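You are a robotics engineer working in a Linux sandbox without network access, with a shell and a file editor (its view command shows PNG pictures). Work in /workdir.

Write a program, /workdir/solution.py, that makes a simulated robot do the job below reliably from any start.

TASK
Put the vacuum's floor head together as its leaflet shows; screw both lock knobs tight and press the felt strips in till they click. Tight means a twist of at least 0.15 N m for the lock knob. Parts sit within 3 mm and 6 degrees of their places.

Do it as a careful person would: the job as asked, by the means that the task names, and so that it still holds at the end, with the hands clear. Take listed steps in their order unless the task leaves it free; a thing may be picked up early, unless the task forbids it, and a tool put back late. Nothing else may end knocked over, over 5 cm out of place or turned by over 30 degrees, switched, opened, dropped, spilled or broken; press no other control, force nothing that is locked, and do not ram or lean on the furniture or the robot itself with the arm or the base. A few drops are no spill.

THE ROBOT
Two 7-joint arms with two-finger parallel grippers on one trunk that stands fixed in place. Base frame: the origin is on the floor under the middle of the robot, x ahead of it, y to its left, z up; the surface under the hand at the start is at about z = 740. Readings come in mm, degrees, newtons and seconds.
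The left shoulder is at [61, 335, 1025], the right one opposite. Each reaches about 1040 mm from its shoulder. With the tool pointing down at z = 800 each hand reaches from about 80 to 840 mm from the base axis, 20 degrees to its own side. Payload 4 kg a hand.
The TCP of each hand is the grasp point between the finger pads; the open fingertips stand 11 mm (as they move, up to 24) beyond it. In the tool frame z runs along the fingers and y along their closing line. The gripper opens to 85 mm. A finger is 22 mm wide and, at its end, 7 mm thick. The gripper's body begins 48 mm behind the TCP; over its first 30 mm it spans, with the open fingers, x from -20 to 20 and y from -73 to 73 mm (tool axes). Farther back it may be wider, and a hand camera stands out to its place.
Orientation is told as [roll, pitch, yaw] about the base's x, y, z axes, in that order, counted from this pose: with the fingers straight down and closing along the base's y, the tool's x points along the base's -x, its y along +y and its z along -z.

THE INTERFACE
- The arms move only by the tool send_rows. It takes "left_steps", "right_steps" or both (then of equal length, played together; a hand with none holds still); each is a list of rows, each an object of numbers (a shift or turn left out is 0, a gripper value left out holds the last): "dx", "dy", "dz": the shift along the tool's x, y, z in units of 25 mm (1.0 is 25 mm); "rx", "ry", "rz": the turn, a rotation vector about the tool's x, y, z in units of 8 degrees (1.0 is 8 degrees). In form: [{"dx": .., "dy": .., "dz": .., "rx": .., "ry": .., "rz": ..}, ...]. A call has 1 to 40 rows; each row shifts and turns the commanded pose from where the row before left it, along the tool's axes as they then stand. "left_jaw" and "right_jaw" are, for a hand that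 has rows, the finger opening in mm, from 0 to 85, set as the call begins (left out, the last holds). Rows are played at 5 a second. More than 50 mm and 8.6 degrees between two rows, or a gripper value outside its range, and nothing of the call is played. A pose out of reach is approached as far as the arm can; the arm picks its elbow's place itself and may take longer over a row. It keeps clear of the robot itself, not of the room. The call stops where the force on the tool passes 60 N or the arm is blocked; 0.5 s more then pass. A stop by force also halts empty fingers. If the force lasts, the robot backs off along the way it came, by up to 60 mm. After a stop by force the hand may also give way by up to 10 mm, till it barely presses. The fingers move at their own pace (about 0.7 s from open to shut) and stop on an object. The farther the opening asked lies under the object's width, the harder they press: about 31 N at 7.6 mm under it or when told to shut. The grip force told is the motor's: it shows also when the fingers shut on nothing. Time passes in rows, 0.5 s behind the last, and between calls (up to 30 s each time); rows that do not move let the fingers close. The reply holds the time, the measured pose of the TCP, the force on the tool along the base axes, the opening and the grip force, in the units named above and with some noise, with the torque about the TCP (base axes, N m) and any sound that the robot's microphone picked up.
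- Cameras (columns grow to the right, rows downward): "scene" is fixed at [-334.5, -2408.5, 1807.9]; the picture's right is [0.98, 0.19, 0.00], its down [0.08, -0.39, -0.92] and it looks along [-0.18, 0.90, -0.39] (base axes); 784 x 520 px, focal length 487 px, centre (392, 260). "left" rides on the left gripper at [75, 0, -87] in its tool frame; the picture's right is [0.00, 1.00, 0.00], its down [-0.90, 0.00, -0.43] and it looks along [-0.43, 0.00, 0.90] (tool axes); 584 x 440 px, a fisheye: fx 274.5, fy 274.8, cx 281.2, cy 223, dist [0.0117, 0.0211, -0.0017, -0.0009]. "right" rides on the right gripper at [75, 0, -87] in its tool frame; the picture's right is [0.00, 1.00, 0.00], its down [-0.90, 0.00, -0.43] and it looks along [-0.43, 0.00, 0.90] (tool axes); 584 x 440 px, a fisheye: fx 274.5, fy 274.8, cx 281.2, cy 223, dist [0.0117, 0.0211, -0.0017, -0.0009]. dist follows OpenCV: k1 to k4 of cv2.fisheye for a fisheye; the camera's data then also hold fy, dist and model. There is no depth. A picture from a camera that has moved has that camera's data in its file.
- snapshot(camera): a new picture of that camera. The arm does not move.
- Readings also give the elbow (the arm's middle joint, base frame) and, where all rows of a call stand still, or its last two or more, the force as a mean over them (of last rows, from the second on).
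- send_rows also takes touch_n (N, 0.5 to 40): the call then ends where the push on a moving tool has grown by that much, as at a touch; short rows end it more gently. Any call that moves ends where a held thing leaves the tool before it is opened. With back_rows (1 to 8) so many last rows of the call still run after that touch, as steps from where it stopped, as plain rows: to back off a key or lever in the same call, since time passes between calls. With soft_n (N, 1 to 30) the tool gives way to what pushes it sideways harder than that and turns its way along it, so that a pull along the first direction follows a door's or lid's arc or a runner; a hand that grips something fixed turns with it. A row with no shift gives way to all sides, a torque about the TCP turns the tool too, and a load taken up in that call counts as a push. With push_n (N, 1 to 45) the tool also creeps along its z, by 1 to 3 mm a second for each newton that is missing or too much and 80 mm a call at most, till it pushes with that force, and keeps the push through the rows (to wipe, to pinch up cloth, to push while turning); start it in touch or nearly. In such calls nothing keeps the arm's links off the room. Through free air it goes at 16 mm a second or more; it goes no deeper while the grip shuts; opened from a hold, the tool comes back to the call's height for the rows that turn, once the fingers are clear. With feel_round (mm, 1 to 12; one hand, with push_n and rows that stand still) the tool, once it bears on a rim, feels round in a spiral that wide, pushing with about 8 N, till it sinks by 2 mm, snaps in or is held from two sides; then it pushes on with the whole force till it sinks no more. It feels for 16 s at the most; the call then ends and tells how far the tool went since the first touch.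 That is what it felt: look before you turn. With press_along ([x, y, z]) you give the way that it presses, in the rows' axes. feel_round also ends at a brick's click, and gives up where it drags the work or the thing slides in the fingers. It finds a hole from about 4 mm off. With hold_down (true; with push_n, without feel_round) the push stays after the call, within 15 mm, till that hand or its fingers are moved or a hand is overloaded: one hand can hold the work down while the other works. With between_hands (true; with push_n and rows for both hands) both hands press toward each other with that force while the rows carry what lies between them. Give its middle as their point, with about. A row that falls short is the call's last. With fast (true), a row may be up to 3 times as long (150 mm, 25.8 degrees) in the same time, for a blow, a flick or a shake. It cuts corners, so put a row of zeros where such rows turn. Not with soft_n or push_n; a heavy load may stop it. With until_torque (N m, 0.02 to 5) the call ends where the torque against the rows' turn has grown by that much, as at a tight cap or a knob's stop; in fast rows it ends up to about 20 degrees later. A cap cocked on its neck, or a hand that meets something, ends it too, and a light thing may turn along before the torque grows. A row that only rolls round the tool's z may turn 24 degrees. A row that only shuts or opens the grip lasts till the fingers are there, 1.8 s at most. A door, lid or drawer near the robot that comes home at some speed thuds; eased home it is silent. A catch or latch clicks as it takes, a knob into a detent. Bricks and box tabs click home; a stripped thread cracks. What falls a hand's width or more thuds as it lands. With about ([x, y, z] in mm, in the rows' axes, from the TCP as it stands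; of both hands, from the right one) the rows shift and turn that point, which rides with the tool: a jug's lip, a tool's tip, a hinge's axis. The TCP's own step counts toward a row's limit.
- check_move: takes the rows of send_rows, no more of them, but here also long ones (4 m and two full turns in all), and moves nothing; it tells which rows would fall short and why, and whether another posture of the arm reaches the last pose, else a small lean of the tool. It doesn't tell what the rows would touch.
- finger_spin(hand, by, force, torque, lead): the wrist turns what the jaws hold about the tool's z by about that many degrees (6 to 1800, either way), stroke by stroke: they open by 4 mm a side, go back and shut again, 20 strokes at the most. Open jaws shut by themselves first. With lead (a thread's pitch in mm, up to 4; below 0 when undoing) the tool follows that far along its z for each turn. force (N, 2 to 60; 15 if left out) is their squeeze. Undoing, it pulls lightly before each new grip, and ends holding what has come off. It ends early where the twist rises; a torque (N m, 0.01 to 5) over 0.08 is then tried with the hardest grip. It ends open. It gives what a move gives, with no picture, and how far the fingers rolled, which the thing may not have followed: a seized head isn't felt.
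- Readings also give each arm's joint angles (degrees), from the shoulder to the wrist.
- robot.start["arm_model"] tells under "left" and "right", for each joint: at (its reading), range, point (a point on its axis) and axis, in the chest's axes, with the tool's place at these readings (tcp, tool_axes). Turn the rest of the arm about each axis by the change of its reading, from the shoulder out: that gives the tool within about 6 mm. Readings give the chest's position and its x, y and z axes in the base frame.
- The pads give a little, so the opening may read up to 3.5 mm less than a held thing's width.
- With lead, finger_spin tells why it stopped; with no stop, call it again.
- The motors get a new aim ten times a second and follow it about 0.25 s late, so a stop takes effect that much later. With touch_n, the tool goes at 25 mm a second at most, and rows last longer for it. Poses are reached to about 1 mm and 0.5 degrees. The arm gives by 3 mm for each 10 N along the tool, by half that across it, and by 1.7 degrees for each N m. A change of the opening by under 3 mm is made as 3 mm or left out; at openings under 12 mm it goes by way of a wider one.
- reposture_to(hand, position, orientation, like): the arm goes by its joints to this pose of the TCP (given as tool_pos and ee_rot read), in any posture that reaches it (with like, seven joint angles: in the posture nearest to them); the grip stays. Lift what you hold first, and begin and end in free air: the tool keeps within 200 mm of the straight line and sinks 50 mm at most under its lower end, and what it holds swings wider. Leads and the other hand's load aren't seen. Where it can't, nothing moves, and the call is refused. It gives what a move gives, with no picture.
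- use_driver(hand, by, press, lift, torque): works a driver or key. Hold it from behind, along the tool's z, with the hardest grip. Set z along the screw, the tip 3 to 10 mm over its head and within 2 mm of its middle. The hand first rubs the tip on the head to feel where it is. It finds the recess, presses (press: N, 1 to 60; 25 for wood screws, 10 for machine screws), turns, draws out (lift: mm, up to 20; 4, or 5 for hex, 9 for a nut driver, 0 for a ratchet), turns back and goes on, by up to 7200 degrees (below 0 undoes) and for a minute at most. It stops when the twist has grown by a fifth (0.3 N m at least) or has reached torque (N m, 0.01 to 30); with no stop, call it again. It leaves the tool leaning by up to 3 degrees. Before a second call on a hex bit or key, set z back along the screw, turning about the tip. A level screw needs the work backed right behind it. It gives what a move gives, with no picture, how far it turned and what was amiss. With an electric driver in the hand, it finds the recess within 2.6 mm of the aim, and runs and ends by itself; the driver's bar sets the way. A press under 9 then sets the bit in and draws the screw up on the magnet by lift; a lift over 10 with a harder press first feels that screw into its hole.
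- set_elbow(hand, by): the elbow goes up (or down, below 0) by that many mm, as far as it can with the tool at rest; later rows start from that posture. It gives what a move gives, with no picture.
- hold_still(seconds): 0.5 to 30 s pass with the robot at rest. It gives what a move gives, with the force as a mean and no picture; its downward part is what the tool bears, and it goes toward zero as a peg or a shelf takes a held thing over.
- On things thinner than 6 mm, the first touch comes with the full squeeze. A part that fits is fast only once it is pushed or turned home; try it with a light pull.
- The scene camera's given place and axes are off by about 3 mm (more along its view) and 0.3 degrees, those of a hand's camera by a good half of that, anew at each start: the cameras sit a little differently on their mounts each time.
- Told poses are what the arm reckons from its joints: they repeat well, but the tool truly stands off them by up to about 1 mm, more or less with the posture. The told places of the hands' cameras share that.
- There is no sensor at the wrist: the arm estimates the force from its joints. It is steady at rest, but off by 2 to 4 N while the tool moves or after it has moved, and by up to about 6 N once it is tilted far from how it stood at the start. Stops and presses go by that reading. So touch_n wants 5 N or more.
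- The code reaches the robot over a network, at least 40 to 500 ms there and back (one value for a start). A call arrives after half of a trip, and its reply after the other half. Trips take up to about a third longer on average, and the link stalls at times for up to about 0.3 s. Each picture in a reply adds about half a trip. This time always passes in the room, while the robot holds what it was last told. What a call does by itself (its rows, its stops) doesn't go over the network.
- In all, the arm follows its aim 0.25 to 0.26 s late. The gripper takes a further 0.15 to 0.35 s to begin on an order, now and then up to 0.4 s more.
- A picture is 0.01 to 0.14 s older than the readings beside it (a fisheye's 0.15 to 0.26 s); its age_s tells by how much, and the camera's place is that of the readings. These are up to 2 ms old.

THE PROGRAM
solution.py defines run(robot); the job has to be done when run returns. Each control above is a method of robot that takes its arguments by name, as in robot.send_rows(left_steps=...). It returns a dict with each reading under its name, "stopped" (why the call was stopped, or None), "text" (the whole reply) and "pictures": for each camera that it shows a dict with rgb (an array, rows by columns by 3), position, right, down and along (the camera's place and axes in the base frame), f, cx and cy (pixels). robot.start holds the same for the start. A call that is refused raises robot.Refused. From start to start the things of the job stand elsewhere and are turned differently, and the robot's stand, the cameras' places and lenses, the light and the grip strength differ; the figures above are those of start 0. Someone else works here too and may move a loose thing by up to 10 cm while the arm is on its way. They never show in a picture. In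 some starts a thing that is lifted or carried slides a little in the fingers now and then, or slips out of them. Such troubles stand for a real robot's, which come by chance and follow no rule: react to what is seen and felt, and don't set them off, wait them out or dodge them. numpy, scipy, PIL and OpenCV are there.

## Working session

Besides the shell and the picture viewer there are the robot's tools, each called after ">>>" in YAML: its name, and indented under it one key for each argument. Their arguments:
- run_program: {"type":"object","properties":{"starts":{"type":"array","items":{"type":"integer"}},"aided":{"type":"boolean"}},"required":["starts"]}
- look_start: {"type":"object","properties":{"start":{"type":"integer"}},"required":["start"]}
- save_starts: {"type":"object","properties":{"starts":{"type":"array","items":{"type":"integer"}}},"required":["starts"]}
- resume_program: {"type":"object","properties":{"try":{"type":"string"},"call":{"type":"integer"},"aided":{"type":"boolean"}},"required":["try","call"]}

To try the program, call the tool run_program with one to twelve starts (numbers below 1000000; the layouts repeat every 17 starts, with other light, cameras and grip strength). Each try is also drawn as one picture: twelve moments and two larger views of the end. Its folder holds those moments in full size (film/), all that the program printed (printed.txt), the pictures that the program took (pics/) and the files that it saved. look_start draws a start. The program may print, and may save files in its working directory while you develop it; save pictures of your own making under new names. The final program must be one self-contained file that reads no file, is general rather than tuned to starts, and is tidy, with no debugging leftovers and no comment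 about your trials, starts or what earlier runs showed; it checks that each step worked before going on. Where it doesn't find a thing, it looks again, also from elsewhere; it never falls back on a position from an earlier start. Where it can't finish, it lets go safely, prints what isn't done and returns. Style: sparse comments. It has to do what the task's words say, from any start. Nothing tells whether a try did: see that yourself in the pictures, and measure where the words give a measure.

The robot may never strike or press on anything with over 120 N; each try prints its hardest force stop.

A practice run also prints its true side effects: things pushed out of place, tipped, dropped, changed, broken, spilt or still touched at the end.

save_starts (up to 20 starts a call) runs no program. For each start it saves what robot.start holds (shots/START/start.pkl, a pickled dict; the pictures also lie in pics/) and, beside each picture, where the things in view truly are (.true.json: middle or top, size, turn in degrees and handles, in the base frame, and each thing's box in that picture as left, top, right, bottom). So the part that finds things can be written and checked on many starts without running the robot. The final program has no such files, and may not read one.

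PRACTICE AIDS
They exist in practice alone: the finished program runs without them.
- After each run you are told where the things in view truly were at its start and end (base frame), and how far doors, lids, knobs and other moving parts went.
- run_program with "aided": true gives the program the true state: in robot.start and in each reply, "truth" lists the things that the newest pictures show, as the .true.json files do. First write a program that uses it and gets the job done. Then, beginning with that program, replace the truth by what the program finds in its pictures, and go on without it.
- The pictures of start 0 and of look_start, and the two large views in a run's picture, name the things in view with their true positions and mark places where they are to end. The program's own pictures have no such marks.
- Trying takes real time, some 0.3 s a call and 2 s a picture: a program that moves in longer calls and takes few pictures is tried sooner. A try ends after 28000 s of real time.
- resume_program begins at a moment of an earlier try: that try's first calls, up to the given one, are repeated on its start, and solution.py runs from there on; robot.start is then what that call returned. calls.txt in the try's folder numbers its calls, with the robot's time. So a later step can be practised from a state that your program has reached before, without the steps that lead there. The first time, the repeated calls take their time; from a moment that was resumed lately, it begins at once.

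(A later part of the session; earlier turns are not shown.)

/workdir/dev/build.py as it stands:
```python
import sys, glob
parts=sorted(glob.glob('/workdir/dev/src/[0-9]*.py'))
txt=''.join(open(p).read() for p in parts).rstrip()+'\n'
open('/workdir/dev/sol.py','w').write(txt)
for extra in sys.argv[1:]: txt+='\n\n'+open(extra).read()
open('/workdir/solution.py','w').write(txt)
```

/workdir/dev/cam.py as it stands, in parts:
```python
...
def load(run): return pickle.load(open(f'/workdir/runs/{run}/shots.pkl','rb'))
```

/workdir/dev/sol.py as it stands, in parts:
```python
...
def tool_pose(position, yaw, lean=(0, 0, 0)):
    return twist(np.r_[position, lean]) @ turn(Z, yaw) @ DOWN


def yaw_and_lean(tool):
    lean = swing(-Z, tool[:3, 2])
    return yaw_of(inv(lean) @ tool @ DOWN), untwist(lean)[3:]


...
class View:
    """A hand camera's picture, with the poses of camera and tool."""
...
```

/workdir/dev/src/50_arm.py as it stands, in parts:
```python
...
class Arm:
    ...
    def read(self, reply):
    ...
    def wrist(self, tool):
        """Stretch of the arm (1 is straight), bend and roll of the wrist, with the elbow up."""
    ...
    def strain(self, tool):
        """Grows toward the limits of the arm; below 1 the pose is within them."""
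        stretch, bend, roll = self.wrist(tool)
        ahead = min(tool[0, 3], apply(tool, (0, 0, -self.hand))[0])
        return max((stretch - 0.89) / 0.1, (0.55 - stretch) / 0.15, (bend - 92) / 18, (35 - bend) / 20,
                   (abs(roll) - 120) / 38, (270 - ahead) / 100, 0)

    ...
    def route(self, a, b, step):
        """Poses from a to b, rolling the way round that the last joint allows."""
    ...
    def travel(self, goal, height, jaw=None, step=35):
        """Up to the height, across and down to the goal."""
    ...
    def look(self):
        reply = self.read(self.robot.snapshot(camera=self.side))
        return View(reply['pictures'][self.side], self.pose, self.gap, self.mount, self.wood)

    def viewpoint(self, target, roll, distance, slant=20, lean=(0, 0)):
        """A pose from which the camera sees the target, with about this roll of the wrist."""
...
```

```bash
cd /workdir; cat dev/src/10_geometry.py dev/src/20_shapes.py
```

```text
"""Puts the vacuum's floor head together in the order of its leaflet.

The hand cameras are calibrated on the shell. Each part is then found by its colours and edges, gripped,
measured in the hand together with its seat, let down by touch and checked. Units: mm, degrees, N.
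"""
import itertools
from collections import namedtuple
from functools import lru_cache

import cv2
import numpy as np
from scipy.optimize import least_squares
from scipy.spatial.transform import Rotation

X, Y, Z = np.eye(3)
norm = np.linalg.norm


class Trouble(Exception):
    """A step did not work out."""


# Poses, as 4 x 4 matrices

def frame(axes=np.eye(3), origin=(0, 0, 0)):
    pose = np.eye(4)
    pose[:3, :3], pose[:3, 3] = axes, origin
    return pose


def shift(x=0, y=0, z=0):
    return frame(origin=(x, y, z))


def twist(v):
    return frame(Rotation.from_rotvec(v[3:], degrees=True).as_matrix(), v[:3])


def untwist(pose):
    return np.r_[pose[:3, 3], Rotation.from_matrix(pose[:3, :3]).as_rotvec(degrees=True)]


def turn(axis, degrees):
    return twist(np.r_[0, 0, 0, np.asarray(axis) * degrees])


def inv(pose):
    return frame(pose[:3, :3].T, -pose[:3, :3].T @ pose[:3, 3])


def apply(pose, points):
    return np.asarray(points) @ pose[:3, :3].T + pose[:3, 3]


def turned(pose, rotation):
    """The pose turned about its own origin by a rotation given in base axes."""
    return frame(rotation[:3, :3] @ pose[:3, :3], pose[:3, 3])


def unit(v):
    return v / (norm(v, axis=-1, keepdims=True) + 1e-12)


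def angle(a, b):
    return np.degrees(np.arccos(np.clip(unit(a) @ unit(b), -1, 1)))


def swing(a, b):
    """The shortest turn from direction a to direction b."""
    return turn(unit(np.cross(a, b)), angle(a, b))


def wrap(degrees):
    return (degrees + 180) % 360 - 180


def heading(v):
    return np.degrees(np.arctan2(v[1], v[0]))


def yaw_of(pose):
    return heading(pose[:3, 0])


def level(pose):
    return frame(turn(Z, yaw_of(pose))[:3, :3], pose[:3, 3])


DOWN = turn(Y, 180)


def tool_pose(position, yaw, lean=(0, 0, 0)):
    return twist(np.r_[position, lean]) @ turn(Z, yaw) @ DOWN


def yaw_and_lean(tool):
    lean = swing(-Z, tool[:3, 2])
    return yaw_of(inv(lean) @ tool @ DOWN), untwist(lean)[3:]


# Shapes, made of boxes and rods

Solid = namedtuple('Solid', 'lo hi axis colour sharp')


def box(xs, ys, zs, colour=None, sharp=True):
    ends = np.sort(np.array([xs, ys, zs], float))
    return Solid(ends[:, 0], ends[:, 1], -1, colour, sharp)


def rod(axis, middle, radius, ends, colour=None, sharp=True):
    spans = [(c - radius, c + radius) for c in middle]
    spans.insert(axis, ends)
    return box(*spans, colour, sharp)._replace(axis=axis)


def span(middle, half):
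    return middle - half, middle + half


def fence(x, y, a, b, wall, zs, colour, sharp=True):
    return [solid for s in (-1, 1) for solid in (
        box(span(x, a + wall), (y + s * b, y + s * (b + wall)), zs, colour, sharp),
        box((x + s * a, x + s * (a + wall)), span(y, b), zs, colour, sharp))]


def forks(x, y, apart, size, slot, zs, colour):
    """Two slotted posts that carry an axle; zs are their foot, the slot's floor and their top."""
    solids = []
    for ys in (span(y - apart, size[1]), span(y + apart, size[1])):
        solids.append(box(span(x, size[0]), ys, zs[:2], colour))
        solids += [box((x + s * slot, x + s * size[0]), ys, zs[1:], colour) for s in (-1, 1)]
    return solids


class Shape:
    def __init__(self, solids, step=2.0):
        self.solids, self.step = solids, step
        lo, hi = np.array([s.lo for s in solids]), np.array([s.hi for s in solids])
        self.middles, self.halves = (lo + hi) / 2, (hi - lo) / 2
        axes = np.array([s.axis for s in solids])
        self.rods = axes >= 0
        self.across = (np.arange(3) != axes[:, None]) & self.rods[:, None]
        self.lo, self.hi = lo.min(0), hi.max(0)
        self.middle, self.radius = (self.lo + self.hi) / 2, norm(self.hi - self.lo) / 2
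        self.edge_points, self.edge_ways = self._creases()
        self.skin, self.normals, self.areas, self.colours = self._skin()

    def distance(self, points):
        offset = np.abs(points[:, None] - self.middles)
        q = offset - self.halves
        if self.rods.any():
            radial = norm(offset * self.across, axis=2) - (self.halves * self.across).max(1)
            q = np.where(self.across, radial[..., None], q)
        outer = np.maximum(q, 0) ** 2 * np.where(self.across, 0.5, 1)
        return (np.sqrt(outer.sum(2)) + np.minimum(q.max(2), 0)).min(1)

    def hides(self, eye, points):
        """Which of the points lie behind the shape, seen from the eye."""
        halves = np.maximum(self.halves - 0.05, 0.01)
        o = (eye - self.middles) / halves
        d = (points - eye)[:, None] / halves
        d = np.where(np.abs(d) < 1e-9, 1e-9, d)
        near, far = ((-np.sign(d) - o) / d).max(2), ((np.sign(d) - o) / d).min(2)
        r = self.rods
        if r.any():
            dr, origin = d[:, r] * self.across[r], o[r] * self.across[r]
            a, b = (dr * dr).sum(2), (dr * origin).sum(2)
            square = b * b - a * ((origin * origin).sum(1) - 1)
            root = np.sqrt(np.maximum(square, 0))
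            near[:, r] = np.maximum(near[:, r], (-b - root) / a)
            far[:, r] = np.where(square > 0, np.minimum(far[:, r], (root - b) / a), -1)
        return ((near < far) & (far > 0) & (near < 0.999)).any(1)

    def edges(self, eye):
        """Points and directions of the creases and outlines that the eye sees."""
        points, ways = [self.edge_points], [self.edge_ways]
        for solid, middle, half in zip(self.solids, self.middles, self.halves):
            if solid.axis < 0 or not solid.sharp:
                continue
            along, radius = np.eye(3)[solid.axis], half[solid.axis - 1]
            sight = (eye - middle) * (1 - along)
            cos = radius / max(norm(sight), 1e-6)
            if cos < 0.9:
                line = middle + self._ticks(half[solid.axis])[:, None] * along
                for s in (-1, 1):
                    out = cos * unit(sight) + s * np.sqrt(1 - cos * cos) * np.cross(along, unit(sight))
                    points.append(line + radius * out)
                    ways.append(np.tile(along, (len(line), 1)))
        points, ways = np.vstack(points), np.vstack(ways)
        seen = ~self.hides(eye, points)
        return points[seen], ways[seen]

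    def _ticks(self, half, step=None):
        n = max(1, round(2 * half / (step or self.step)))
        return ((np.arange(n) + 0.5) / n * 2 - 1) * half

    def _ring(self, axis, radius, step):
        t = np.linspace(0, 2 * np.pi, max(8, int(2 * np.pi * radius / step)), endpoint=False)[:, None]
        return np.cos(t) * np.eye(3)[axis - 2] + np.sin(t) * np.eye(3)[axis - 1]

    def _creases(self):
        points, ways, sides = [np.empty((0, 3))], [np.empty((0, 3))], [np.empty((0, 3))]
        for solid, middle, half in zip(self.solids, self.middles, self.halves):
            if solid.sharp and solid.axis < 0:
                for k, p, q in itertools.product(range(3), (-1, 1), (-1, 1)):
                    a, b, c = np.eye(3)[[k, k - 2, k - 1]]
                    points.append(middle + (p * b + q * c) * half + self._ticks(half[k])[:, None] * a)
                    ways.append(np.tile(a, (len(points[-1]), 1)))
                    sides.append(np.tile(b, (len(points[-1]), 1)))
            elif solid.sharp:
                a, radius = np.eye(3)[solid.axis], half[solid.axis - 1]
                ring = self._ring(solid.axis, radius, self.step)
                for end in (-1, 1):
                    points.append(middle + end * a * half + radius * ring)
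                    ways.append(np.cross(a, ring))
                    sides.append(ring)
        points, ways, sides = np.vstack(points), np.vstack(ways), np.vstack(sides)
        filled = sum(self.distance(points + 0.15 * (p * sides + q * np.cross(ways, sides))) < 0
                     for p in (-1, 1) for q in (-1, 1))
        return points[filled % 2 == 1], ways[filled % 2 == 1]

    def _skin(self):
        step = 1.5 * self.step
        points, normals, areas, colours = [], [], [], []

        def add(p, n, area, colour):
            points.append(p)
            normals.append(np.broadcast_to(n, p.shape))
            areas.extend([area] * len(p))
            colours.extend([colour or ''] * len(p))

        for solid, middle, half in zip(self.solids, self.middles, self.halves):
            for k in range(3) if solid.axis < 0 else [solid.axis]:
                a, b, c = np.eye(3)[[k, k - 2, k - 1]]
                u, v = np.meshgrid(self._ticks(half[k - 2], step), self._ticks(half[k - 1], step))
                face = u.reshape(-1, 1) * b + v.reshape(-1, 1) * c
                area = 4 * half[k - 2] * half[k - 1] / len(face)
                if solid.axis >= 0:
                    radius = half[k - 1]
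                    face = face[norm(face, axis=1) < radius]
                    ring, ticks = self._ring(k, radius, step), self._ticks(half[k], step)
                    for t in ticks:
                        add(middle + t * a + radius * ring, ring,
                            4 * np.pi * radius * half[k] / len(ring) / len(ticks), solid.colour)
                for end in (-1, 1):
                    add(middle + end * a * half + face, end * a, area, solid.colour)
        points, normals = np.vstack(points), np.vstack(normals)
        outer = self.distance(points + 0.2 * normals) > 0
        return points[outer], normals[outer], np.array(areas)[outer], np.array(colours)[outer]


Body = namedtuple('Body', 'shape pose')


def tip_depth(gap):
    """How far the fingertips stand beyond the TCP; they swing forward as they shut."""
    return np.sqrt(57.15 ** 2 - (min(gap, 85) / 2 - 5.35) ** 2) - 32.4


@lru_cache(maxsize=None)
def gripper(gap):
    h, tip = gap / 2, tip_depth(gap)
    solids = [box((-20, 20), (-40, 40), (-78, -50)), box((-40, 40), (-45, 45), (-200, -78)),
              box((40, 100), (-25, 25), (-135, -92))]
    for s in (-1, 1):
        solids += [box((-11, 11), (s * h, s * (h + 7.2)), (tip - 38, tip)),
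                   box((-7.5, 7.5), (s * (h + 7.2), s * (h + 12.8)), (tip - 38, tip - 5.5)),
                   box((-16, 16), (s * (h + 1), s * (h + 20)), (tip - 44, tip - 38)),
                   box((-18, 18), (s * h, s * (h + 32)), (tip - 56, tip - 44)),
                   box((-19.5, 19.5), (s * min(h, 20), s * max(h + 32, h / 2 + 50)), (tip - 75, tip - 56)),
                   box((-19.5, 19.5), (s * 10, s * 73), (-95, tip - 75))]
    return Shape([solid._replace(sharp=False) for solid in solids], step=12)


def shell_shape():
    """Origin under the middle of the box, x toward the neck, z up."""
    c = 'purple'
    solids = fence(0, 0, 61.1, 122.2, 2.85, (0.8, 39.7), c) + [box((-61.1, 61.1), (-122.2, 122.2), (0.8, 4), c)]
    solids += fence(33, 0, 24.5, 19.5, 3, (4, 9), c, False) + fence(25, -62, 13.4, 20.4, 2.5, (4, 21.5), c, False)
    solids += [box((11.6, 38.4), (-82.4, -41.6), (4, 16.5), c, False),
               box((63.95, 117.5), (-21.8, 21.8), (0.8, 39.2), c), box((63.95, 117.5), (-51.8, 51.8), (0.8, 4), c),
               rod(0, (0, 21), 16, (117.5, 146), 'grey', False)]
    solids += forks(6.6, -94, 5.24, (5.85, 1.8), 2.9, (4, 24.3, 29.7), c)
    for s in (-1, 1):
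        solids += fence(-18, s * 110, 11.45, 6.45, 2.3, (4, 15.6), c)
        solids += forks(-50, s * 70, 12.6, (5.8, 2.05), 2.65, (4, 34.6, 39.6), c)
        solids += forks(90, s * 38, 9.85, (6.7, 2.15), 3.5, (4, 31.7, 35.4), c)
        solids += [rod(2, (48, s * 100), 7.1, (4, 40), c), rod(2, (48, s * 100), 3.05, (40, 52.8), 'grey')]
    return Shape(solids, step=4)


def plate_shape():
    c, zs = 'grey', (0, 3)
    solids = [box(xs, ys, zs, c) for xs, ys in (
        ((-1.1, 64), (-125.2, 125.2)), ((-39.25, -35), (-125.2, 125.2)), ((-64, -61.1), (-125.2, 125.2)),
        ((-61.1, -39.25), (-58.65, 58.65)), ((64, 118), (-29.75, 29.75)))]
    solids.append(box((13.2, 20.6), (-13.7, 13.7), (3, 12), c))
    for s in (-1, 1):
        solids += [box(xs, (s * ys[0], s * ys[1]), zs, c) for xs, ys in (
            ((-35, -1.1), (86.7, 125.2)), ((-61.1, -39.25), (81.5, 125.2)), ((64, 118), (46.5, 52.1)),
            ((114.9, 118), (29.75, 46.5)), ((64, 65.3), (29.75, 46.5)))]
        solids += fence(17, s * 58, 6.3, 30.3, 2, (3, 5), c, False) + [rod(2, (48, s * 100), 3, (3, 3.2), 'black')]
    return Shape(solids, step=4)


SHELL, PLATE = shell_shape(), plate_shape()
THROAT = Shape([box((-23.9, 23.9), (s * 16.2, s * 18.9), (0, 34.8), 'teal') for s in (-1, 1)] + [
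    box((-23.9, 23.9), (-16.2, 16.2), (0, 3), 'teal'), box((0, 23.9), (-16.2, 16.2), (32.3, 34.8), 'teal'),
    box((21, 22), (-16.2, 16.2), (3, 32.3), 'teal', False)])
MOTOR = Shape([box((-12.4, 12.4), (-19.6, 16.7), (0.7, 19.3), 'steel'),
               box((-12.6, 12.6), (16.7, 19.6), (0.4, 19.6), 'black'),
               rod(1, (0, 10), 1.2, (-29.2, -19.6), 'steel', False), rod(1, (0, 10), 5.2, (-35.2, -29.2), 'brass')])
BLOCK = Shape([box((-11, 11), (-6, 6), (0, 19.6), 'white')] + [
    box((s * 3.5, s * 11), (-6, 6), (19.6, 34.9), 'white') for s in (-1, 1)], step=1.5)
IDLER = Shape([rod(1, (0, 0), 11.4, (-2.85, 2.85), 'orange'), rod(1, (0, 0), 2, (-7.3, 7.3), 'steel', False)], step=1.2)
ROLLER = Shape([rod(1, (0, 0), 9.7, (-9.85, 9.85), 'yellow'), rod(1, (0, 0), 2, (-14.8, 14.8), 'steel', False)],
               step=1.5)
WHEEL = Shape([rod(1, (0, 0), 23.7, (-6.6, 6.6), 'black'), rod(1, (0, 0), 15.2, (-6.85, 6.85), 'grey'),
               rod(1, (0, 0), 2.9, (-12.2, 12.2), 'steel', False)])
BRUSH = Shape([rod(1, (0, 0), 13.7, (-84.3, 96.3), 'brush'), rod(1, (0, 0), 2.9, (-117, 117), 'steel'),
               rod(1, (0, 0), 11, (-97.3, -91), 'white'), rod(1, (0, 0), 5.75, (-91, 103.3), 'white')], step=2.5)
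KNOB = Shape([rod(2, (0, 0), 12.55, (0.2, 11.6), 'blue'), rod(2, (0, 0), 3, (0, 11.8), 'black')], step=1.5)
FELT = Shape([box((-5.8, 5.8), (-29.8, 29.8), (0, 4), 'black'), box((-5.75, 5.75), (-29.7, 29.7), (4, 9.3), 'red')])
```

```bash
cd /workdir; cat dev/src/30_view.py dev/src/50_arm.py; cat dev/e6.py; cat runs/007*/calls.txt; cat runs/007*/printed.txt
```

```text
# Pictures

def tints(rgb):
    """Per pixel: red over green, blue over green and brightness, as logarithms."""
    v = np.log(cv2.GaussianBlur(rgb.astype(np.float32), (0, 0), 0.7) + 6)
    return np.dstack([v[..., 0] - v[..., 1], v[..., 2] - v[..., 1], v.max(2)])


def wood_tint(rgb):
    """The board's tint in a picture: it tells the camera's colour cast and exposure."""
    v = tints(rgb)[::3, ::3].reshape(-1, 3)
    v = v[v[:, 2] > 4.3]
    tint = np.array([0.19, -0.33, 5.1])
    for reach in (0.14, 0.1, 0.07, 0.07):
        near = v[norm(v[:, :2] - tint[:2], axis=1) < reach]
        if len(near) > 100:
            tint = np.median(near, axis=0)
    return tint


def lookup(image, uv):
    uv = uv.astype(np.float32)
    return cv2.remap(image, uv[..., 0], uv[..., 1], cv2.INTER_LINEAR, borderMode=cv2.BORDER_REPLICATE)


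class View:
    """A hand camera's picture, with the poses of camera and tool."""

    def __init__(self, picture, tool, gap, mount, wood):
        self.rgb, self.tool, self.gap, self.wood = picture['rgb'], tool, gap, wood
        axes = np.stack([picture['right'], picture['down'], picture['along']], 1)
        self.told = frame(Rotation.from_matrix(axes).as_matrix(), picture['position'])
        self.pose = self.told @ mount
        self.eye = self.pose[:3, 3]
        self.focal = np.array([picture['f'], picture.get('fy', picture['f'])])
        self.centre = np.array([picture['cx'], picture['cy']])
        self.dist = np.asarray(picture['dist'])
        self.shades = (self.rgb.astype(np.float32) / 128 + 0.03) ** 0.65 * 160
        self.open = self._unobstructed()
        self._classes = None

    def _stretch(self, theta):
        t, k = theta * theta, self.dist
        return 1 + t * (k[0] + t * (k[1] + t * (k[2] + t * k[3])))

    def project(self, points):
        p = (np.asarray(points) - self.eye) @ self.pose[:3, :3]
        r = np.hypot(p[..., 0], p[..., 1]) + 1e-9
        theta = np.minimum(np.arctan2(r, p[..., 2]), 1.5)
        return self.centre + self.focal * p[..., :2] * (theta * self._stretch(theta) / r)[..., None]

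    def rays(self, uv):
        q = (np.asarray(uv) - self.centre) / self.focal
        r = norm(q, axis=-1, keepdims=True) + 1e-9
        theta = r
        for _ in range(5):
            theta = r / self._stretch(theta)
        return np.concatenate([q / r * np.sin(theta), np.cos(theta)], -1) @ self.pose[:3, :3].T

    def at_height(self, uv, z):
        rays = self.rays(uv)
        return self.eye + rays * (z - self.eye[2]) / np.minimum(rays[..., 2:], -0.05)

    def _unobstructed(self):
        mask = np.zeros(self.rgb.shape[:2], np.uint8)
        cv2.circle(mask, tuple(int(c) for c in self.centre), 288, 1, -1)
        mask[:4], mask[-4:], mask[:, :4], mask[:, -4:] = 0, 0, 0, 0
        hand = gripper(round(self.gap))
        corners = np.array(list(itertools.product((-1, 0, 1), repeat=3)))
        for middle, half in zip(hand.middles[3:], hand.halves[3:]):
            uv = self.project(apply(self.tool, middle + corners * (half + 0.4)))
            cv2.fillConvexPoly(mask, cv2.convexHull(np.round(uv).astype(np.int32)), 0)
        mask[int(self.project(apply(self.tool, (0, 0, -42)))[1]):] = 0
        return mask

    def pixels(self, uv):
        height, width = self.open.shape
        return (np.clip(uv[..., 1] + 0.5, 0, height - 1).astype(int),
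                np.clip(uv[..., 0] + 0.5, 0, width - 1).astype(int))

    def shows(self, points):
        return self.open[self.pixels(self.project(points))] > 0

    def hidden(self, points, bodies):
        out = np.zeros(len(points), bool)
        for shape, pose in bodies:
            back = inv(pose)
            eye, local = apply(back, self.eye), apply(back, points)
            near = norm(np.cross(unit(local - eye), shape.middle - eye), axis=1) < shape.radius
            if near.any():
                out[near] |= shape.hides(eye, local[near])
        return out

    def edges(self, body, others=()):
        """The body's visible edge points: place, pixel, normal in the picture and px per mm across the edge."""
        points, ways = body.shape.edges(apply(inv(body.pose), self.eye))
        points, ways = apply(body.pose, points), ways @ body.pose[:3, :3].T
        across = np.cross(unit(points - self.eye), ways)
        keep = (norm(across, axis=1) > 0.2) & self.shows(points) & ~self.hidden(points, others)
        points, ways, across = points[keep], ways[keep], across[keep]
        uv = self.project(points)
        normals = unit(self.project(points + 0.1 * ways) - uv)[:, ::-1] * (1, -1)
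        gain = ((self.project(points + 0.1 * unit(across)) - uv) * normals).sum(1) * 10
        return points, uv, normals, unit(across) * gain[:, None], norm(across, axis=1)

    def edge_offsets(self, uv, normals, spread):
        """Distance to the likeliest edge in the picture along each normal, and how clear that edge is."""
        reach = max(2.0, 2.5 * spread)
        steps = np.arange(-reach - 1, reach + 1.01, 0.5)
        line = uv[:, None] + steps[:, None] * normals[:, None]
        beside = normals[:, None, ::-1] * (1.5, -1.5)
        profile = sum(lookup(self.shades, line + k * beside) for k in (-1, 0, 1)) / 3
        slope = norm(profile[:, 2:] - profile[:, :-2], axis=2)
        inner, steps = slope[:, 1:-1], steps[2:-2]
        peaks = (inner >= slope[:, 2:]) & (inner > slope[:, :-2])
        merit = peaks * np.minimum(inner, 25) * np.exp(-0.5 * (steps / spread / 1.5) ** 2)
        rows, best = np.arange(len(uv)), merit.argmax(1)
        a, b, c = (slope[rows, best + k] for k in range(3))
        clear = (merit.max(1) > 0) * np.clip((b - 3) / 10, 0, 1)
        return np.where(clear > 0, steps[best] + 0.25 * (a - c) / np.minimum(a - 2 * b + c, -1e-6), 0), clear

    def colour(self, name):
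        """Per pixel, the log likelihood of a colour class."""
        if self._classes is None:
            self._classes = {'tints': (tints(self.rgb) - self.wood).astype(np.float32)}
        if name not in self._classes:
            v, total = self._classes['tints'], 1e-4
            for weight, *values in COLOURS[name]:
                scale = np.zeros((3, 3), np.float32)
                scale[np.tril_indices(3)] = values[3:]
                w = (v - np.float32(values[:3])) @ scale
                total = total + weight * np.prod(np.diag(scale)) * np.exp(-0.5 * (w * w).sum(2))
            self._classes[name] = np.log(total).astype(np.float32)
        return self._classes[name]

    def odds(self, name, against=('wood', 'green')):
        """Per pixel, from -1 to 1: is it this colour rather than one of the others?"""
        own = self.colour(name)
        if (name, against) not in self._classes:
            rival = np.max([self.colour(other) for other in against if other != name], axis=0)
            self._classes[name, against] = np.tanh((own - np.maximum(rival, -5)) / 3) * self.open
        return self._classes[name, against]


def fit(body, views, others=(), slack=(5, 5, 5, 10, 10, 10), spreads=(3, 2, 1.4, 1, 0.8), about=None, start=None):
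    """Moves the body until its edges lie on the pictures' edges.

    slack says how far it may be from the given pose, in the frame `about`. Returns the pose and the share of
    its edges that the pictures bear out.
    """
    shape, given = body
    about = given @ shift(*shape.middle) if about is None else about
    prior = 1 / np.square(slack, dtype=float)
    v = np.zeros(6) if start is None else untwist(inv(about) @ start @ inv(given) @ about)
    pose, support = about @ twist(v) @ inv(about) @ given, 0.0
    for spread in spreads:
        matrix, vector, borne, count = np.diag(prior), -prior * v, 0.0, 1e-6
        centre, axes = apply(about, v[:3]), about[:3, :3]
        for view in views:
            points, uv, normals, gain, length = view.edges(Body(shape, pose), others)
            if len(points) < 4:
                continue
            offsets, clear = view.edge_offsets(uv, normals, spread)
            weights = length * clear / (1 + (offsets / spread / 0.7) ** 2) * min(0.7, 150 / len(points)) / spread ** 2
            rows = np.c_[gain @ axes, np.cross(points - centre, gain) @ axes * np.pi / 180]
            matrix += rows.T @ (rows * weights[:, None])
            vector += rows.T @ (weights * offsets)
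            borne += length @ (clear * np.exp(-0.5 * (offsets / 0.8) ** 2))
            count += length.sum()
        step = np.linalg.solve(matrix, vector)
        v = np.r_[v[:3] + step[:3], untwist(turn(step[3:], 1) @ turn(v[3:], 1))[3:]]
        pose, support = about @ twist(v) @ inv(about) @ given, borne / count
    return pose, support


# The arms

STILL = {'dx': 0.0}


class Arm:
    def __init__(self, robot, side):
        self.robot, self.side = robot, side
        self.out = 1 if side == 'left' else -1
        start = robot.start
        model = start['arm_model'][side]
        joints = np.array(model['point']) @ np.array(start['chest axes']) + start['chest position']
        self.shoulder = joints[1]
        self.upper, self.fore = norm(joints[3] - joints[1]), norm(joints[5] - joints[3])
        self.hand = norm(np.subtract(model['tcp'], model['point'][5]))
        self.mount = np.eye(4)
        self.wood = wood_tint(start['pictures'][side]['rgb'])
        self.read(start)
        self.aim = self.pose
        self.first_view = View(start['pictures'][side], self.pose, self.gap, self.mount, self.wood)

    def read(self, reply):
        self.reply = reply
        roll, pitch, yaw = reply[self.side + '_ee_rot']
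        self.pose = shift(*reply[self.side + '_tool_pos']) @ turn(Z, yaw) @ turn(Y, pitch) @ turn(X, roll) @ DOWN
        self.gap = reply[self.side + '_finger_gap']
        self.squeeze = reply[self.side + '_finger_force']
        self.force = np.array(reply[self.side + '_ft_force'], float)
        self.torque = np.array(reply[self.side + '_ft_torque'], float)
        self.last_joint = reply[self.side + '_joint angles'][6]
        return reply

    def wrist(self, tool):
        """Stretch of the arm (1 is straight), bend and roll of the wrist, with the elbow up."""
        centre = apply(tool, (0, 0, -self.hand))
        line = centre - self.shoulder
        length = np.clip(norm(line), 150, self.upper + self.fore - 0.01)
        way = unit(line)
        up = unit(Z - way * way[2])
        along = (self.upper ** 2 - self.fore ** 2 + length ** 2) / (2 * length)
        rise = np.sqrt(max(self.upper ** 2 - along ** 2, 0))
        elbow = self.shoulder + along * way + rise * unit(up + 0.2 * self.out * np.cross(up, way))
        forearm = unit(centre - elbow) @ tool[:3, :3]
        return norm(line) / (self.upper + self.fore), angle(forearm, Z), -heading(forearm)

    def strain(self, tool):
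        """Grows toward the limits of the arm; below 1 the pose is within them."""
        stretch, bend, roll = self.wrist(tool)
        ahead = min(tool[0, 3], apply(tool, (0, 0, -self.hand))[0])
        return max((stretch - 0.89) / 0.1, (0.55 - stretch) / 0.15, (bend - 92) / 18, (35 - bend) / 20,
                   (abs(roll) - 120) / 38, (270 - ahead) / 100, 0)

    def eased(self, tool):
        """The pose, leaning toward the shoulder as much as it takes to reach it."""
        axis = unit(np.cross(tool[:3, 3] - self.shoulder, Z))
        for lean in range(0, 40, 3):
            leaning = turned(tool, turn(axis, lean))
            if self.wrist(leaning)[0] < 0.985:
                break
        return leaning

    def send(self, rows, jaw=None, **options):
        if jaw is not None:
            options[self.side + '_jaw'] = float(np.clip(jaw, 0, 85))
        return self.read(self.robot.send_rows(**{self.side + '_steps': rows}, **options))

    def play(self, poses, jaw=None, **options):
        """Runs through the poses, a row each. Returns why it stopped early, if it did."""
        for first in range(0, len(poses), 40):
            chain = [self.aim] + poses[first:first + 40]
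            steps = [untwist(inv(a) @ b) / (25, 25, 25, 8, 8, 8) for a, b in zip(chain, chain[1:])]
            reply = self.send([dict(zip(('dx', 'dy', 'dz', 'rx', 'ry', 'rz'), map(float, s))) for s in steps],
                              jaw, **options)
            self.aim = chain[-1]
            if reply['stopped']:
                way = unit(chain[-1][:3, 3] - chain[0][:3, 3])
                self.aim = shift(*way * (way @ (self.pose - self.aim)[:3, 3])) @ self.aim
            miss = untwist(inv(self.aim) @ self.pose)
            if norm(miss[:3]) > 4 or norm(miss[3:]) > 2.5 or 'measured one' in (reply['stopped'] or ''):
                self.aim = self.pose
            if reply['stopped']:
                return reply['stopped']
        return None

    @staticmethod
    def between(a, b, step):
        """Poses along the straight line from a to b."""
        offset, rotation = b[:3, 3] - a[:3, 3], untwist(b @ inv(a))[3:]
        n = int(np.ceil(max(norm(offset) / step, norm(rotation) / 8, 1e-3)))
        return [shift(*offset * k / n) @ turned(a, turn(rotation, k / n)) for k in range(1, n + 1)]

    def move(self, goal, step=20, jaw=None, **options):
        return self.play(self.between(self.aim, goal, step), jaw, **options)

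    def route(self, a, b, step):
        """Poses from a to b, rolling the way round that the last joint allows."""
        (yaw_a, lean_a), (yaw_b, lean_b) = yaw_and_lean(a), yaw_and_lean(b)
        roll = self.wrist(a)[2]
        roll += 360 * round((-self.out * self.last_joint - roll) / 360)

        def poses(by):
            n = int(np.ceil(max(norm(b[:3, 3] - a[:3, 3]) / step, np.hypot(by, norm(lean_b - lean_a)) / 7.5, 1)))
            return [tool_pose(a[:3, 3] + (b - a)[:3, 3] * t, yaw_a + by * t, lean_a + (lean_b - lean_a) * t)
                    for t in np.arange(1, n + 1) / n]

        def final_roll(path):
            return abs(np.unwrap([roll] + [self.wrist(p)[2] for p in path], period=360)[-1])

        return min((poses(wrap(yaw_b - yaw_a) + k) for k in (0, -360, 360)), key=final_roll)

    def travel(self, goal, height, jaw=None, step=35):
        """Up to the height, across and down to the goal."""
        over = [self.eased(shift(z=max(0, height - p[2, 3])) @ p) for p in (self.aim, goal)]
        if norm((goal - self.aim)[:2, 3]) < 3 and norm(untwist(inv(goal) @ self.aim)[3:]) < 3:
            path = self.between(self.aim, goal, 20)
        else:
            path = (self.between(self.aim, over[0], 25) + self.route(*over, step) + self.between(over[1], goal, 20))
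        stopped = self.play(path + [goal], jaw)
        miss = untwist(inv(goal) @ self.pose)
        if not stopped and (norm(miss[:3]) > 4 or norm(miss[3:]) > 2.5):
            self.reposture(over[1])
            stopped = self.move(goal)
            miss = untwist(inv(goal) @ self.pose)
        if stopped or norm(miss[:3]) > 4 or norm(miss[3:]) > 2.5:
            raise Trouble(f'the {self.side} hand did not get there: {stopped or "out of reach"}')
        self.aim = self.aim @ twist(0.2 * miss)

    def reposture(self, goal):
        roll, pitch, yaw = Rotation.from_matrix((goal @ DOWN)[:3, :3]).as_euler('xyz', degrees=True)
        try:
            self.read(self.robot.reposture_to(hand=self.side, position=goal[:3, 3].tolist(),
                                              orientation=[float(roll), float(pitch), float(yaw)]))
        except self.robot.Refused as refusal:
            raise Trouble(f'the {self.side} hand cannot get there: {refusal}') from None
        self.aim = self.pose

    def jaws(self, opening):
        self.send([STILL] * 5, opening)

    def look(self):
        reply = self.read(self.robot.snapshot(camera=self.side))
        return View(reply['pictures'][self.side], self.pose, self.gap, self.mount, self.wood)

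    def viewpoint(self, target, roll, distance, slant=20, lean=(0, 0)):
        """A pose from which the camera sees the target, with about this roll of the wrist."""
        eye = (inv(self.first_view.tool) @ self.first_view.told)[:3, 3]
        spot = eye + distance * np.array([-np.sin(np.radians(slant)), 0, np.cos(np.radians(slant))])
        outward = target - self.shoulder
        tool = tool_pose(target, heading(outward) + 180 - roll) @ turn(X, lean[0]) @ turn(Y, lean[1])
        axis = unit(np.cross(outward, Z))
        poses = [turned(tool, turn(axis, extra)) @ shift(*-spot) for extra in (0, 5, -5, 10, -10, 16, -16, 22, 28, 35)]
        return next((p for p in poses if self.strain(p) < 0.9), min(poses, key=self.strain))


import pickle
def run(robot):
    shots = []
    arms = {s: Arm(robot, s) for s in ('left', 'right')}
    truth = robot.start['truth']
    def snap(arm, tag):
        v = arm.look(); r = arm.reply
        shots.append(dict(pic=r['pictures'][arm.side], tool=v.tool, gap=v.gap, side=arm.side, wood=arm.wood, tag=tag, truth=r['truth'], joints=r[arm.side + '_joint angles'], elbow=r[arm.side + '_elbow']))
        print(tag, arm.side, np.round(arm.wrist(arm.pose), 2), r[arm.side + '_joint angles'], r['t'])
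    c = np.array([t for t in truth if 'shell' in t['name']][0]['centre']) - (41, 0, 0)
    known = {}
    for side, arm in arms.items():
        other = arms['right' if side == 'left' else 'left']
        other.travel(tool_pose((380, other.out * 430, 1020), 90 * other.out), 1000)
        def see(tag, *a, **k):
            try:
                arm.travel(arm.viewpoint(*a, **k), 850); snap(arm, tag)
                for t in arm.reply['truth']: known[(t['name'], tuple(t['centre']))] = t
            except Trouble as e: print('TROUBLE', e)
        for roll, lean in ((140, (0, 0)), (90, (18, 0)), (30, (0, -20)), (-30, (0, 18)), (-90, (18, 0)), (-140, (-15, -15))):
            see('cal', c + (10, 0, 0), -arm.out * roll, 215, 15, lean)
        for dx, dy, roll in ((-100, 60, 135), (-100, 300, 135), (100, 300, 135), (100, 300, 0), (-100, 300, 0), (-100, 60, 0)):
            see('survey', c + (dx, arm.out * dy, -25), arm.out * roll, 300, 8)
        for (name, p), t in list(known.items()):
            if name in ('bearing block', 'brush motor', 'suction throat', 'lock knob', 'felt strip') and (p[1] > 0) == (side == 'left'):
                for roll in (-120, 0, 120):
                    see(name, np.array(p), roll, 180, 22)
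    pickle.dump(shots, open('shots.pkl', 'wb'))
1 3.3 s send_rows
2 8.3 s reposture_to
3 9.4 s send_rows
4 12.6 s send_rows
5 29.7 s reposture_to
6 30.9 s send_rows
7 31.3 s snapshot
Traceback (most recent call last):
  File "solution.py", line 676, in run
    see('cal', c + (10, 0, 0), -arm.out * roll, 215, 15, lean)
    ~~~^^^^^^^^^^^^^^^^^^^^^^^^^^^^^^^^^^^^^^^^^^^^^^^^^^^^^^^
  File "solution.py", line 672, in see
    arm.travel(arm.viewpoint(*a, **k), 850); snap(arm, tag)
                                             ~~~~^^^^^^^^^^
  File "solution.py", line 662, in snap
    v = arm.look(); r = arm.reply
  File "solution.py", line 642, in look
    reply = self.read(self.robot.snapshot(camera=self.side))
  File "solution.py", line 525, in read
    roll, pitch, yaw = reply[self.side + '_ee_rot']
                       ~~~~~^^^^^^^^^^^^^^^^^^^^^^^
KeyError: 'left_ee_rot'
```

```bash
cd /workdir; python3 - <<'E'
import re
p='/workdir/dev/src/50_arm.py'
s=open(p).read()
s=s.replace("""        reply = self.read(self.robot.snapshot(camera=self.side))
        return View(reply['pictures'][self.side], self.pose, self.gap, self.mount, self.wood)""","""        self.shot = self.robot.snapshot(camera=self.side)
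        return View(self.shot['pictures'][self.side], self.pose, self.gap, self.mount, self.wood)""")
open(p,'w').write(s)
E
python3 dev/build.py; cd dev; python3 - <<'E'
import pickle, numpy as np
np.set_printoptions(precision=2,suppress=True,linewidth=200)
from sol import *
class R:
    start=pickle.load(open('/workdir/shots/1/start.pkl','rb'))
a=Arm(R,'right')
print(a.shoulder,a.upper,a.fore,a.hand,a.wrist(a.pose),a.last_joint)
g=tool_pose((380,-430,1020),-90)
print(a.wrist(g),a.strain(g))
for p in a.route(a.pose,g,35): print(p[:3,3],yaw_and_lean(p),np.array(a.wrist(p)))
l=Arm(R,'left')
print(l.wrist(l.pose),l.last_joint)
g=l.viewpoint(np.array([609,60,778.]),-140,215,15)
print(g[:3,3],yaw_and_lean(g),l.wrist(g))
for p in l.route(l.pose,g,35): print(p[:3,3],yaw_and_lean(p),np.array(l.wrist(p)))
E
```

```text
[  59.03 -335.38 1024.7 ] 420.82016637301956 314.4169928021422 309.50042003202515 (np.float64(0.7244860396125301), np.float64(79.41277709900967), np.float64(-147.0422986657592)) 144.0
(np.float64(0.6156276450035925), np.float64(69.53766625078418), np.float64(-95.62128229201714)) 0
[ 425.69 -179.07 1063.26] (np.float64(7.597222222222222), array([ 0. , -0.1,  0. ])) [   0.72   79.04 -155.33]
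[ 424.39 -186.24 1062.03] (np.float64(15.094444444444445), array([ 0.  , -0.09,  0.  ])) [   0.71   78.67 -163.63]
[ 423.08 -193.41 1060.79] (np.float64(22.59166666666667), array([ 0.  , -0.09,  0.  ])) [   0.71   78.31 -171.95]
[ 421.78 -200.58 1059.56] (np.float64(30.088888888888896), array([ 0.  , -0.09,  0.  ])) [  0.7   77.97 179.71]
[ 420.47 -207.75 1058.32] (np.float64(37.58611111111111), array([ 0.  , -0.09,  0.  ])) [  0.7   77.63 171.34]
[ 419.17 -214.92 1057.08] (np.float64(45.08333333333333), array([ 0.  , -0.08,  0.  ])) [  0.69  77.29 162.96]
[ 417.86 -222.09 1055.85] (np.float64(52.58055555555557), array([ 0.  , -0.08,  0.  ])) [  0.69  76.97 154.56]
[ 416.56 -229.26 1054.61] (np.float64(60.0777777777778), array([ 0.  , -0.08,  0.  ])) [  0.69  76.65 146.13]
[ 415.25 -236.43 1053.38] (np.float64(67.575), array([ 0.  , -0.08,  0.  ])) [  0.68  76.34 137.69]
[ 413.94 -243.59 1052.14] (np.float64(75.07222222222222), array([ 0.  , -0.07,  0.  ])) [  0.68  76.04 129.23]
[ 412.64 -250.76 1050.9 ] (np.float64(82.56944444444446), array([ 0.  , -0.07,  0.  ])) [  0.67  75.74 120.75]
[ 411.33 -257.93 1049.67] (np.float64(90.06666666666668), array([ 0.  , -0.07,  0.  ])) [  0.67  75.45 112.25]
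[ 410.03 -265.1  1048.43] (np.float64(97.5638888888889), array([ 0.  , -0.06,  0.  ])) [  0.66  75.16 103.73]
[ 408.72 -272.27 1047.19] (np.float64(105.06111111111113), array([ 0.  , -0.06,  0.  ])) [ 0.66 74.88 95.19]
[ 407.42 -279.44 1045.96] (np.float64(112.55833333333337), array([ 0.  , -0.06,  0.  ])) [ 0.66 74.6  86.64]
[ 406.11 -286.61 1044.72] (np.float64(120.05555555555557), array([ 0.  , -0.06,  0.  ])) [ 0.65 74.33 78.07]
[ 404.81 -293.78 1043.49] (np.float64(127.55277777777779), array([ 0.  , -0.05,  0.  ])) [ 0.65 74.06 69.48]
[ 403.5  -300.95 1042.25] (np.float64(135.05), array([ 0.  , -0.05,  0.  ])) [ 0.65 73.79 60.88]
[ 402.19 -308.12 1041.01] (np.float64(142.54722222222225), array([ 0.  , -0.05,  0.  ])) [ 0.64 73.53 52.26]
[ 400.89 -315.29 1039.78] (np.float64(150.04444444444445), array([ 0.  , -0.04,  0.  ])) [ 0.64 73.28 43.63]
[ 399.58 -322.46 1038.54] (np.float64(157.54166666666669), array([ 0.  , -0.04,  0.  ])) [ 0.64 73.02 34.98]
[ 398.28 -329.63 1037.31] (np.float64(165.03888888888892), array([ 0.  , -0.04,  0.  ])) [ 0.64 72.77 26.32]
[ 396.97 -336.8  1036.07] (np.float64(172.53611111111113), array([ 0.  , -0.04,  0.  ])) [ 0.63 72.52 17.65]
[ 395.67 -343.97 1034.83] (np.float64(-179.9666666666667), array([ 0.  , -0.03,  0.  ])) [ 0.63 72.28  8.97]
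[ 394.36 -351.14 1033.6 ] (np.float64(-172.46944444444446), array([ 0.  , -0.03,  0.  ])) [ 0.63 72.04  0.28]
[ 393.06 -358.31 1032.36] (np.float64(-164.9722222222222), array([ 0.  , -0.03,  0.  ])) [ 0.63 71.8  -8.42]
[ 391.75 -365.48 1031.12] (np.float64(-157.475), array([ 0.  , -0.03,  0.  ])) [  0.63  71.56 -17.12]
[ 390.44 -372.64 1029.89] (np.float64(-149.97777777777776), array([ 0.  , -0.02,  0.  ])) [  0.62  71.32 -25.84]
[ 389.14 -379.81 1028.65] (np.float64(-142.48055555555555), array([ 0.  , -0.02,  0.  ])) [  0.62  71.09 -34.55]
[ 387.83 -386.98 1027.42] (np.float64(-134.9833333333333), array([ 0.  , -0.02,  0.  ])) [  0.62  70.86 -43.27]
[ 386.53 -394.15 1026.18] (np.float64(-127.48611111111113), array([ 0.  , -0.01,  0.  ])) [  0.62  70.63 -52.  ]
[ 385.22 -401.32 1024.94] (np.float64(-119.98888888888885), array([ 0.  , -0.01,  0.  ])) [  0.62  70.41 -60.73]
[ 383.92 -408.49 1023.71] (np.float64(-112.49166666666667), array([ 0.  , -0.01,  0.  ])) [  0.62  70.19 -69.45]
[ 382.61 -415.66 1022.47] (np.float64(-104.9944444444444), array([ 0.  , -0.01,  0.  ])) [  0.62  69.97 -78.18]
[ 381.31 -422.83 1021.24] (np.float64(-97.49722222222216), array([ 0., -0.,  0.])) [  0.62  69.75 -86.9 ]
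[ 380. -430. 1020.] (np.float64(-89.99999999999994), array([-0., -0.,  0.])) [  0.62  69.54 -95.62]
(np.float64(0.7756219573677413), np.float64(75.0973265397322), np.float64(150.91434918023123)) 144.6
[617.03  42.6  897.57] (np.float64(-66.61565452177345), array([-0., -0.,  0.])) (np.float64(0.8917069094844081), np.float64(75.25265469747656), np.float64(-147.1665555555034))
[529.   150.24 995.37] (np.float64(-7.312850502421589), array([-0., -0.,  0.])) [  0.79  74.38 157.46]
[540.01 136.79 983.15] (np.float64(-14.725701004841627), array([-0., -0.,  0.])) [  0.8   73.83 164.1 ]
[551.01 123.33 970.92] (np.float64(-22.138551507260306), array([-0., -0.,  0.])) [  0.81  73.45 170.81]
[562.01 109.88 958.7 ] (np.float64(-29.551402009678032), array([-0., -0.,  0.])) [  0.82  73.24 177.61]
[573.02  96.42 946.47] (np.float64(-36.96425251209542), array([-0., -0.,  0.])) [   0.83   73.22 -175.5 ]
[584.02  82.97 934.25] (np.float64(-44.37710301451313), array([-0., -0.,  0.])) [   0.85   73.39 -168.54]
[595.03  69.51 922.02] (np.float64(-51.789953516931824), array([-0., -0.,  0.])) [   0.86   73.77 -161.5 ]
[606.03  56.06 909.8 ] (np.float64(-59.20280401935186), array([-0., -0.,  0.])) [   0.88   74.38 -154.37]
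[617.03  42.6  897.57] (np.float64(-66.61565452177345), array([-0., -0.,  0.])) [   0.89   75.25 -147.17]
```

```bash
cd /workdir; sed -i 's/roll += 360 \* round((-self.out \* self.last_joint - roll) \/ 360)/roll += 360 * round((self.out * self.last_joint - roll) \/ 360)/' dev/src/50_arm.py; cat > dev/e6.py <<'E'
import pickle
def run(robot):
    shots = []
    arms = {s: Arm(robot, s) for s in ('left', 'right')}
    truth = robot.start['truth']
    def snap(arm, tag):
        v = arm.look(); r = arm.reply; s = arm.shot
        shots.append(dict(pic=s['pictures'][arm.side], tool=v.tool, gap=v.gap, side=arm.side, wood=arm.wood, tag=tag, truth=s['truth'], joints=r[arm.side + '_joint angles'], elbow=r[arm.side + '_elbow']))
        print(tag, arm.side, np.round(arm.wrist(arm.pose), 2), r[arm.side + '_joint angles'], r['t'])
    c = np.array([t for t in truth if 'shell' in t['name']][0]['centre']) - (41, 0, 0)
    known = {}
    for side, arm in arms.items():
        other = arms['right' if side == 'left' else 'left']
        other.travel(tool_pose((380, other.out * 430, 1020), 90 * other.out), 1000)
        def see(tag, *a, **k):
            try:
                arm.travel(arm.viewpoint(*a, **k), 850); snap(arm, tag)
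                for t in arm.shot['truth']: known[(t['name'], tuple(t['centre']))] = t
            except Trouble as e: print('TROUBLE', e)
        for roll, lean in ((140, (0, 0)), (90, (18, 0)), (30, (0, -20)), (-30, (0, 18)), (-90, (18, 0)), (-140, (-15, -15))):
            see('cal', c + (10, 0, 0), arm.out * roll, 215, 15, lean)
        for dx, dy, roll in ((-100, 60, -135), (-100, 300, -135), (100, 300, -135), (100, 300, 0), (-100, 300, 0), (-100, 60, 0)):
            see('survey', c + (dx, arm.out * dy, -25), arm.out * roll, 300, 8)
        for (name, p), t in list(known.items()):
            if name in ('bearing block', 'brush motor', 'suction throat', 'lock knob', 'felt strip') and (p[1] > 0) == (side == 'left'):
                for roll in (-120, 0, 120):
                    see(name, np.array(p), roll, 180, 22)
    pickle.dump(shots, open('shots.pkl', 'wb'))
E
python3 dev/build.py dev/e6.py
```

```text
(no output)
```

>>> run_program:
  starts: [1]
  aided: true

```text
start 1: the program ran to its end; ended at 256 s after 99 calls; force stops 0; side effects: none; picture: runs/008_start1/film.png
truly, at the start (base frame, mm): bearing block middle [401.0, 91.0, 746.0], turned -168.0 degrees; front roller middle [482.0, -135.0, 769.0], turned -90.0 degrees; rear wheel middle [562.0, -135.0, 776.0], turned -90.0 degrees; bearing block middle [457.0, -32.0, 766.0], turned 121.0 degrees; front roller middle [482.0, -200.0, 769.0], turned -90.0 degrees; rear wheel middle [562.0, -200.0, 776.0], turned -90.0 degrees; brush motor middle [458.0, -322.0, 759.0], turned 15.0 degrees; idler gear middle [482.0, -270.0, 769.0], turned -90.0 degrees; brush roll middle [717.0, -218.0, 773.0], turned -90.0 degrees; suction throat middle [795.0, -277.0, 762.0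], turned 5.0 degrees; sole plate middle [651.0, 338.0, 769.0], turned -90.0 degrees; lock knob middle [449.0, 17.0, 755.0], turned -64.0 degrees; felt strip middle [429.0, 363.0, 751.0], turned -144.0 degrees; lock knob middle [630.0, -238.0, 755.0], turned -53.0 degrees; felt strip middle [464.0, 184.0, 754.0], turned -109.0 degrees; floor head shell middle [640.0, 60.0, 778.0], turned -90.0 degrees
truly, at the end (base frame, mm): bearing block middle [401.0, 91.0, 746.0], turned -168.0 degrees; front roller middle [482.0, -135.0, 769.0], turned -90.0 degrees; rear wheel middle [562.0, -135.0, 776.0], turned -90.0 degrees; bearing block middle [457.0, -32.0, 766.0], turned 121.0 degrees; front roller middle [482.0, -200.0, 769.0], turned -90.0 degrees; rear wheel middle [562.0, -200.0, 776.0], turned -90.0 degrees; brush motor middle [458.0, -322.0, 759.0], turned 15.0 degrees; idler gear middle [482.0, -270.0, 769.0], turned -90.0 degrees; brush roll middle [717.0, -218.0, 773.0], turned -90.0 degrees; suction throat middle [795.0, -277.0, 762.0], turned 5.0 degrees; sole plate middle [651.0, 338.0, 769.0], turned -90.0 degrees; lock knob middle [449.0, 17.0, 755.0], turned -64.0 degrees; felt strip middle [429.0, 363.0, 751.0], turned -144.0 degrees; lock knob middle [630.0, -238.0, 755.0], turned -53.0 degrees; felt strip middle [464.0, 184.0, 754.0], turned -109.0 degrees; floor head shell middle [640.0, 60.0, 778.0], turned -90.0 degrees
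.9, -7.6, 34.0, 8.5] 102.4
felt strip left [  0.53  36.67 102.75] [-21.3, 29.6, -20.5, 116.9, 17.0, 36.4, 105.3] 108.2
felt strip left [   0.61   42.5  -135.89] [44.7, 35.8, 35.6, 107.5, -28.5, 45.6, -93.1] 116.2
felt strip left [  0.6   41.8  -15.29] [21.8, 31.6, 2.9, 108.4, -2.4, 40.1, 3.3] 121.6
felt strip left [  0.61  42.79 106.27] [-0.3, 36.1, -28.2, 105.6, 23.4, 44.1, 100.5] 126.9
cal right [   0.97   89.93 -138.04] [27.4, 65.7, -34.7, 28.2, 31.3, 90.5, 132.7] 136.8
cal right [  0.97  91.78 -88.44] [28.0, 65.0, -27.9, 28.0, 24.8, 91.8, 84.8] 140.4
cal right [  0.95  86.97 -18.41] [35.9, 59.5, -16.6, 38.6, 23.5, 86.4, 17.2] 144.4
cal right [ 0.78 49.34 57.72] [42.1, 41.2, -2.0, 79.7, 17.5, 45.9, -48.5] 148.4
cal right [  0.77  43.32 104.5 ] [39.5, 39.9, 4.0, 80.7, -3.5, 41.5, -88.9] 152.4
cal right [  0.96  86.45 132.17] [24.7, 62.9, 5.4, 33.0, -25.6, 87.4, -126.6] 156.2
survey right [  0.85  76.61 144.38] [45.8, 39.5, 13.4, 65.3, -8.8, 76.0, -131.1] 159.5
survey right [  0.73  66.86 147.65] [29.1, 26.9, 22.3, 88.7, -10.7, 66.7, -127.5] 163.2
survey right [  0.97  95.56 140.01] [14.8, 58.1, 21.7, 28.2, -18.3, 95.5, -131.2] 166.7
survey right [ 0.9  82.01  5.4 ] [6.7, 45.7, -2.9, 52.9, 2.0, 81.2, -0.2] 172.4
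survey right [ 0.66 62.41 10.91] [7.2, 19.4, -5.4, 99.2, 2.1, 61.4, -1.2] 175.7
survey right [ 0.78 70.9   8.73] [28.9, 32.8, -13.5, 78.2, 7.8, 70.1, -5.8] 179.3
bearing block right [   0.71   51.53 -109.16] [11.7, 45.5, -41.8, 90.9, 34.5, 57.1, 93.2] 184.9
bearing block right [ 0.69 50.49 12.02] [30.1, 37.4, -10.4, 94.0, 8.4, 49.3, -6.4] 190.4
bearing block right [  0.71  51.68 132.68] [51.3, 38.9, 22.0, 92.7, -17.2, 51.8, -105.7] 196.0
brush motor right [   0.57   40.83 -104.85] [-23.2, 33.8, -33.5, 111.0, 26.9, 43.1, 96.3] 203.8
brush motor right [ 0.56 39.69 16.47] [-0.3, 28.0, -1.6, 114.0, 1.1, 38.0, 0.0] 209.4
brush motor right [  0.57  40.75 136.96] [23.8, 31.1, 30.8, 112.8, -23.1, 42.1, -97.1] 214.8
suction throat right [   0.98   81.75 -117.95] [-0.6, 71.2, -24.8, 23.7, 24.0, 82.1, 115.5] 223.7
suction throat right [ 0.96 77.89  3.42] [1.2, 66.9, -12.3, 31.3, 11.7, 77.6, -3.0] 229.5
suction throat right [  0.98  80.84 123.21] [5.3, 69.0, 4.4, 25.8, -4.4, 80.2, -118.8] 235.1
lock knob right [   0.81   60.16 -111.91] [-11.9, 55.9, -43.7, 71.9, 38.5, 66.9, 96.1] 243.9
lock knob right [ 0.8  58.65  8.87] [0.1, 48.1, -16.9, 75.4, 14.6, 58.7, -9.4] 249.6
lock knob right [  0.81  60.42 129.39] [16.4, 48.3, 13.1, 73.2, -11.3, 60.0, -112.2] 255.2
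```

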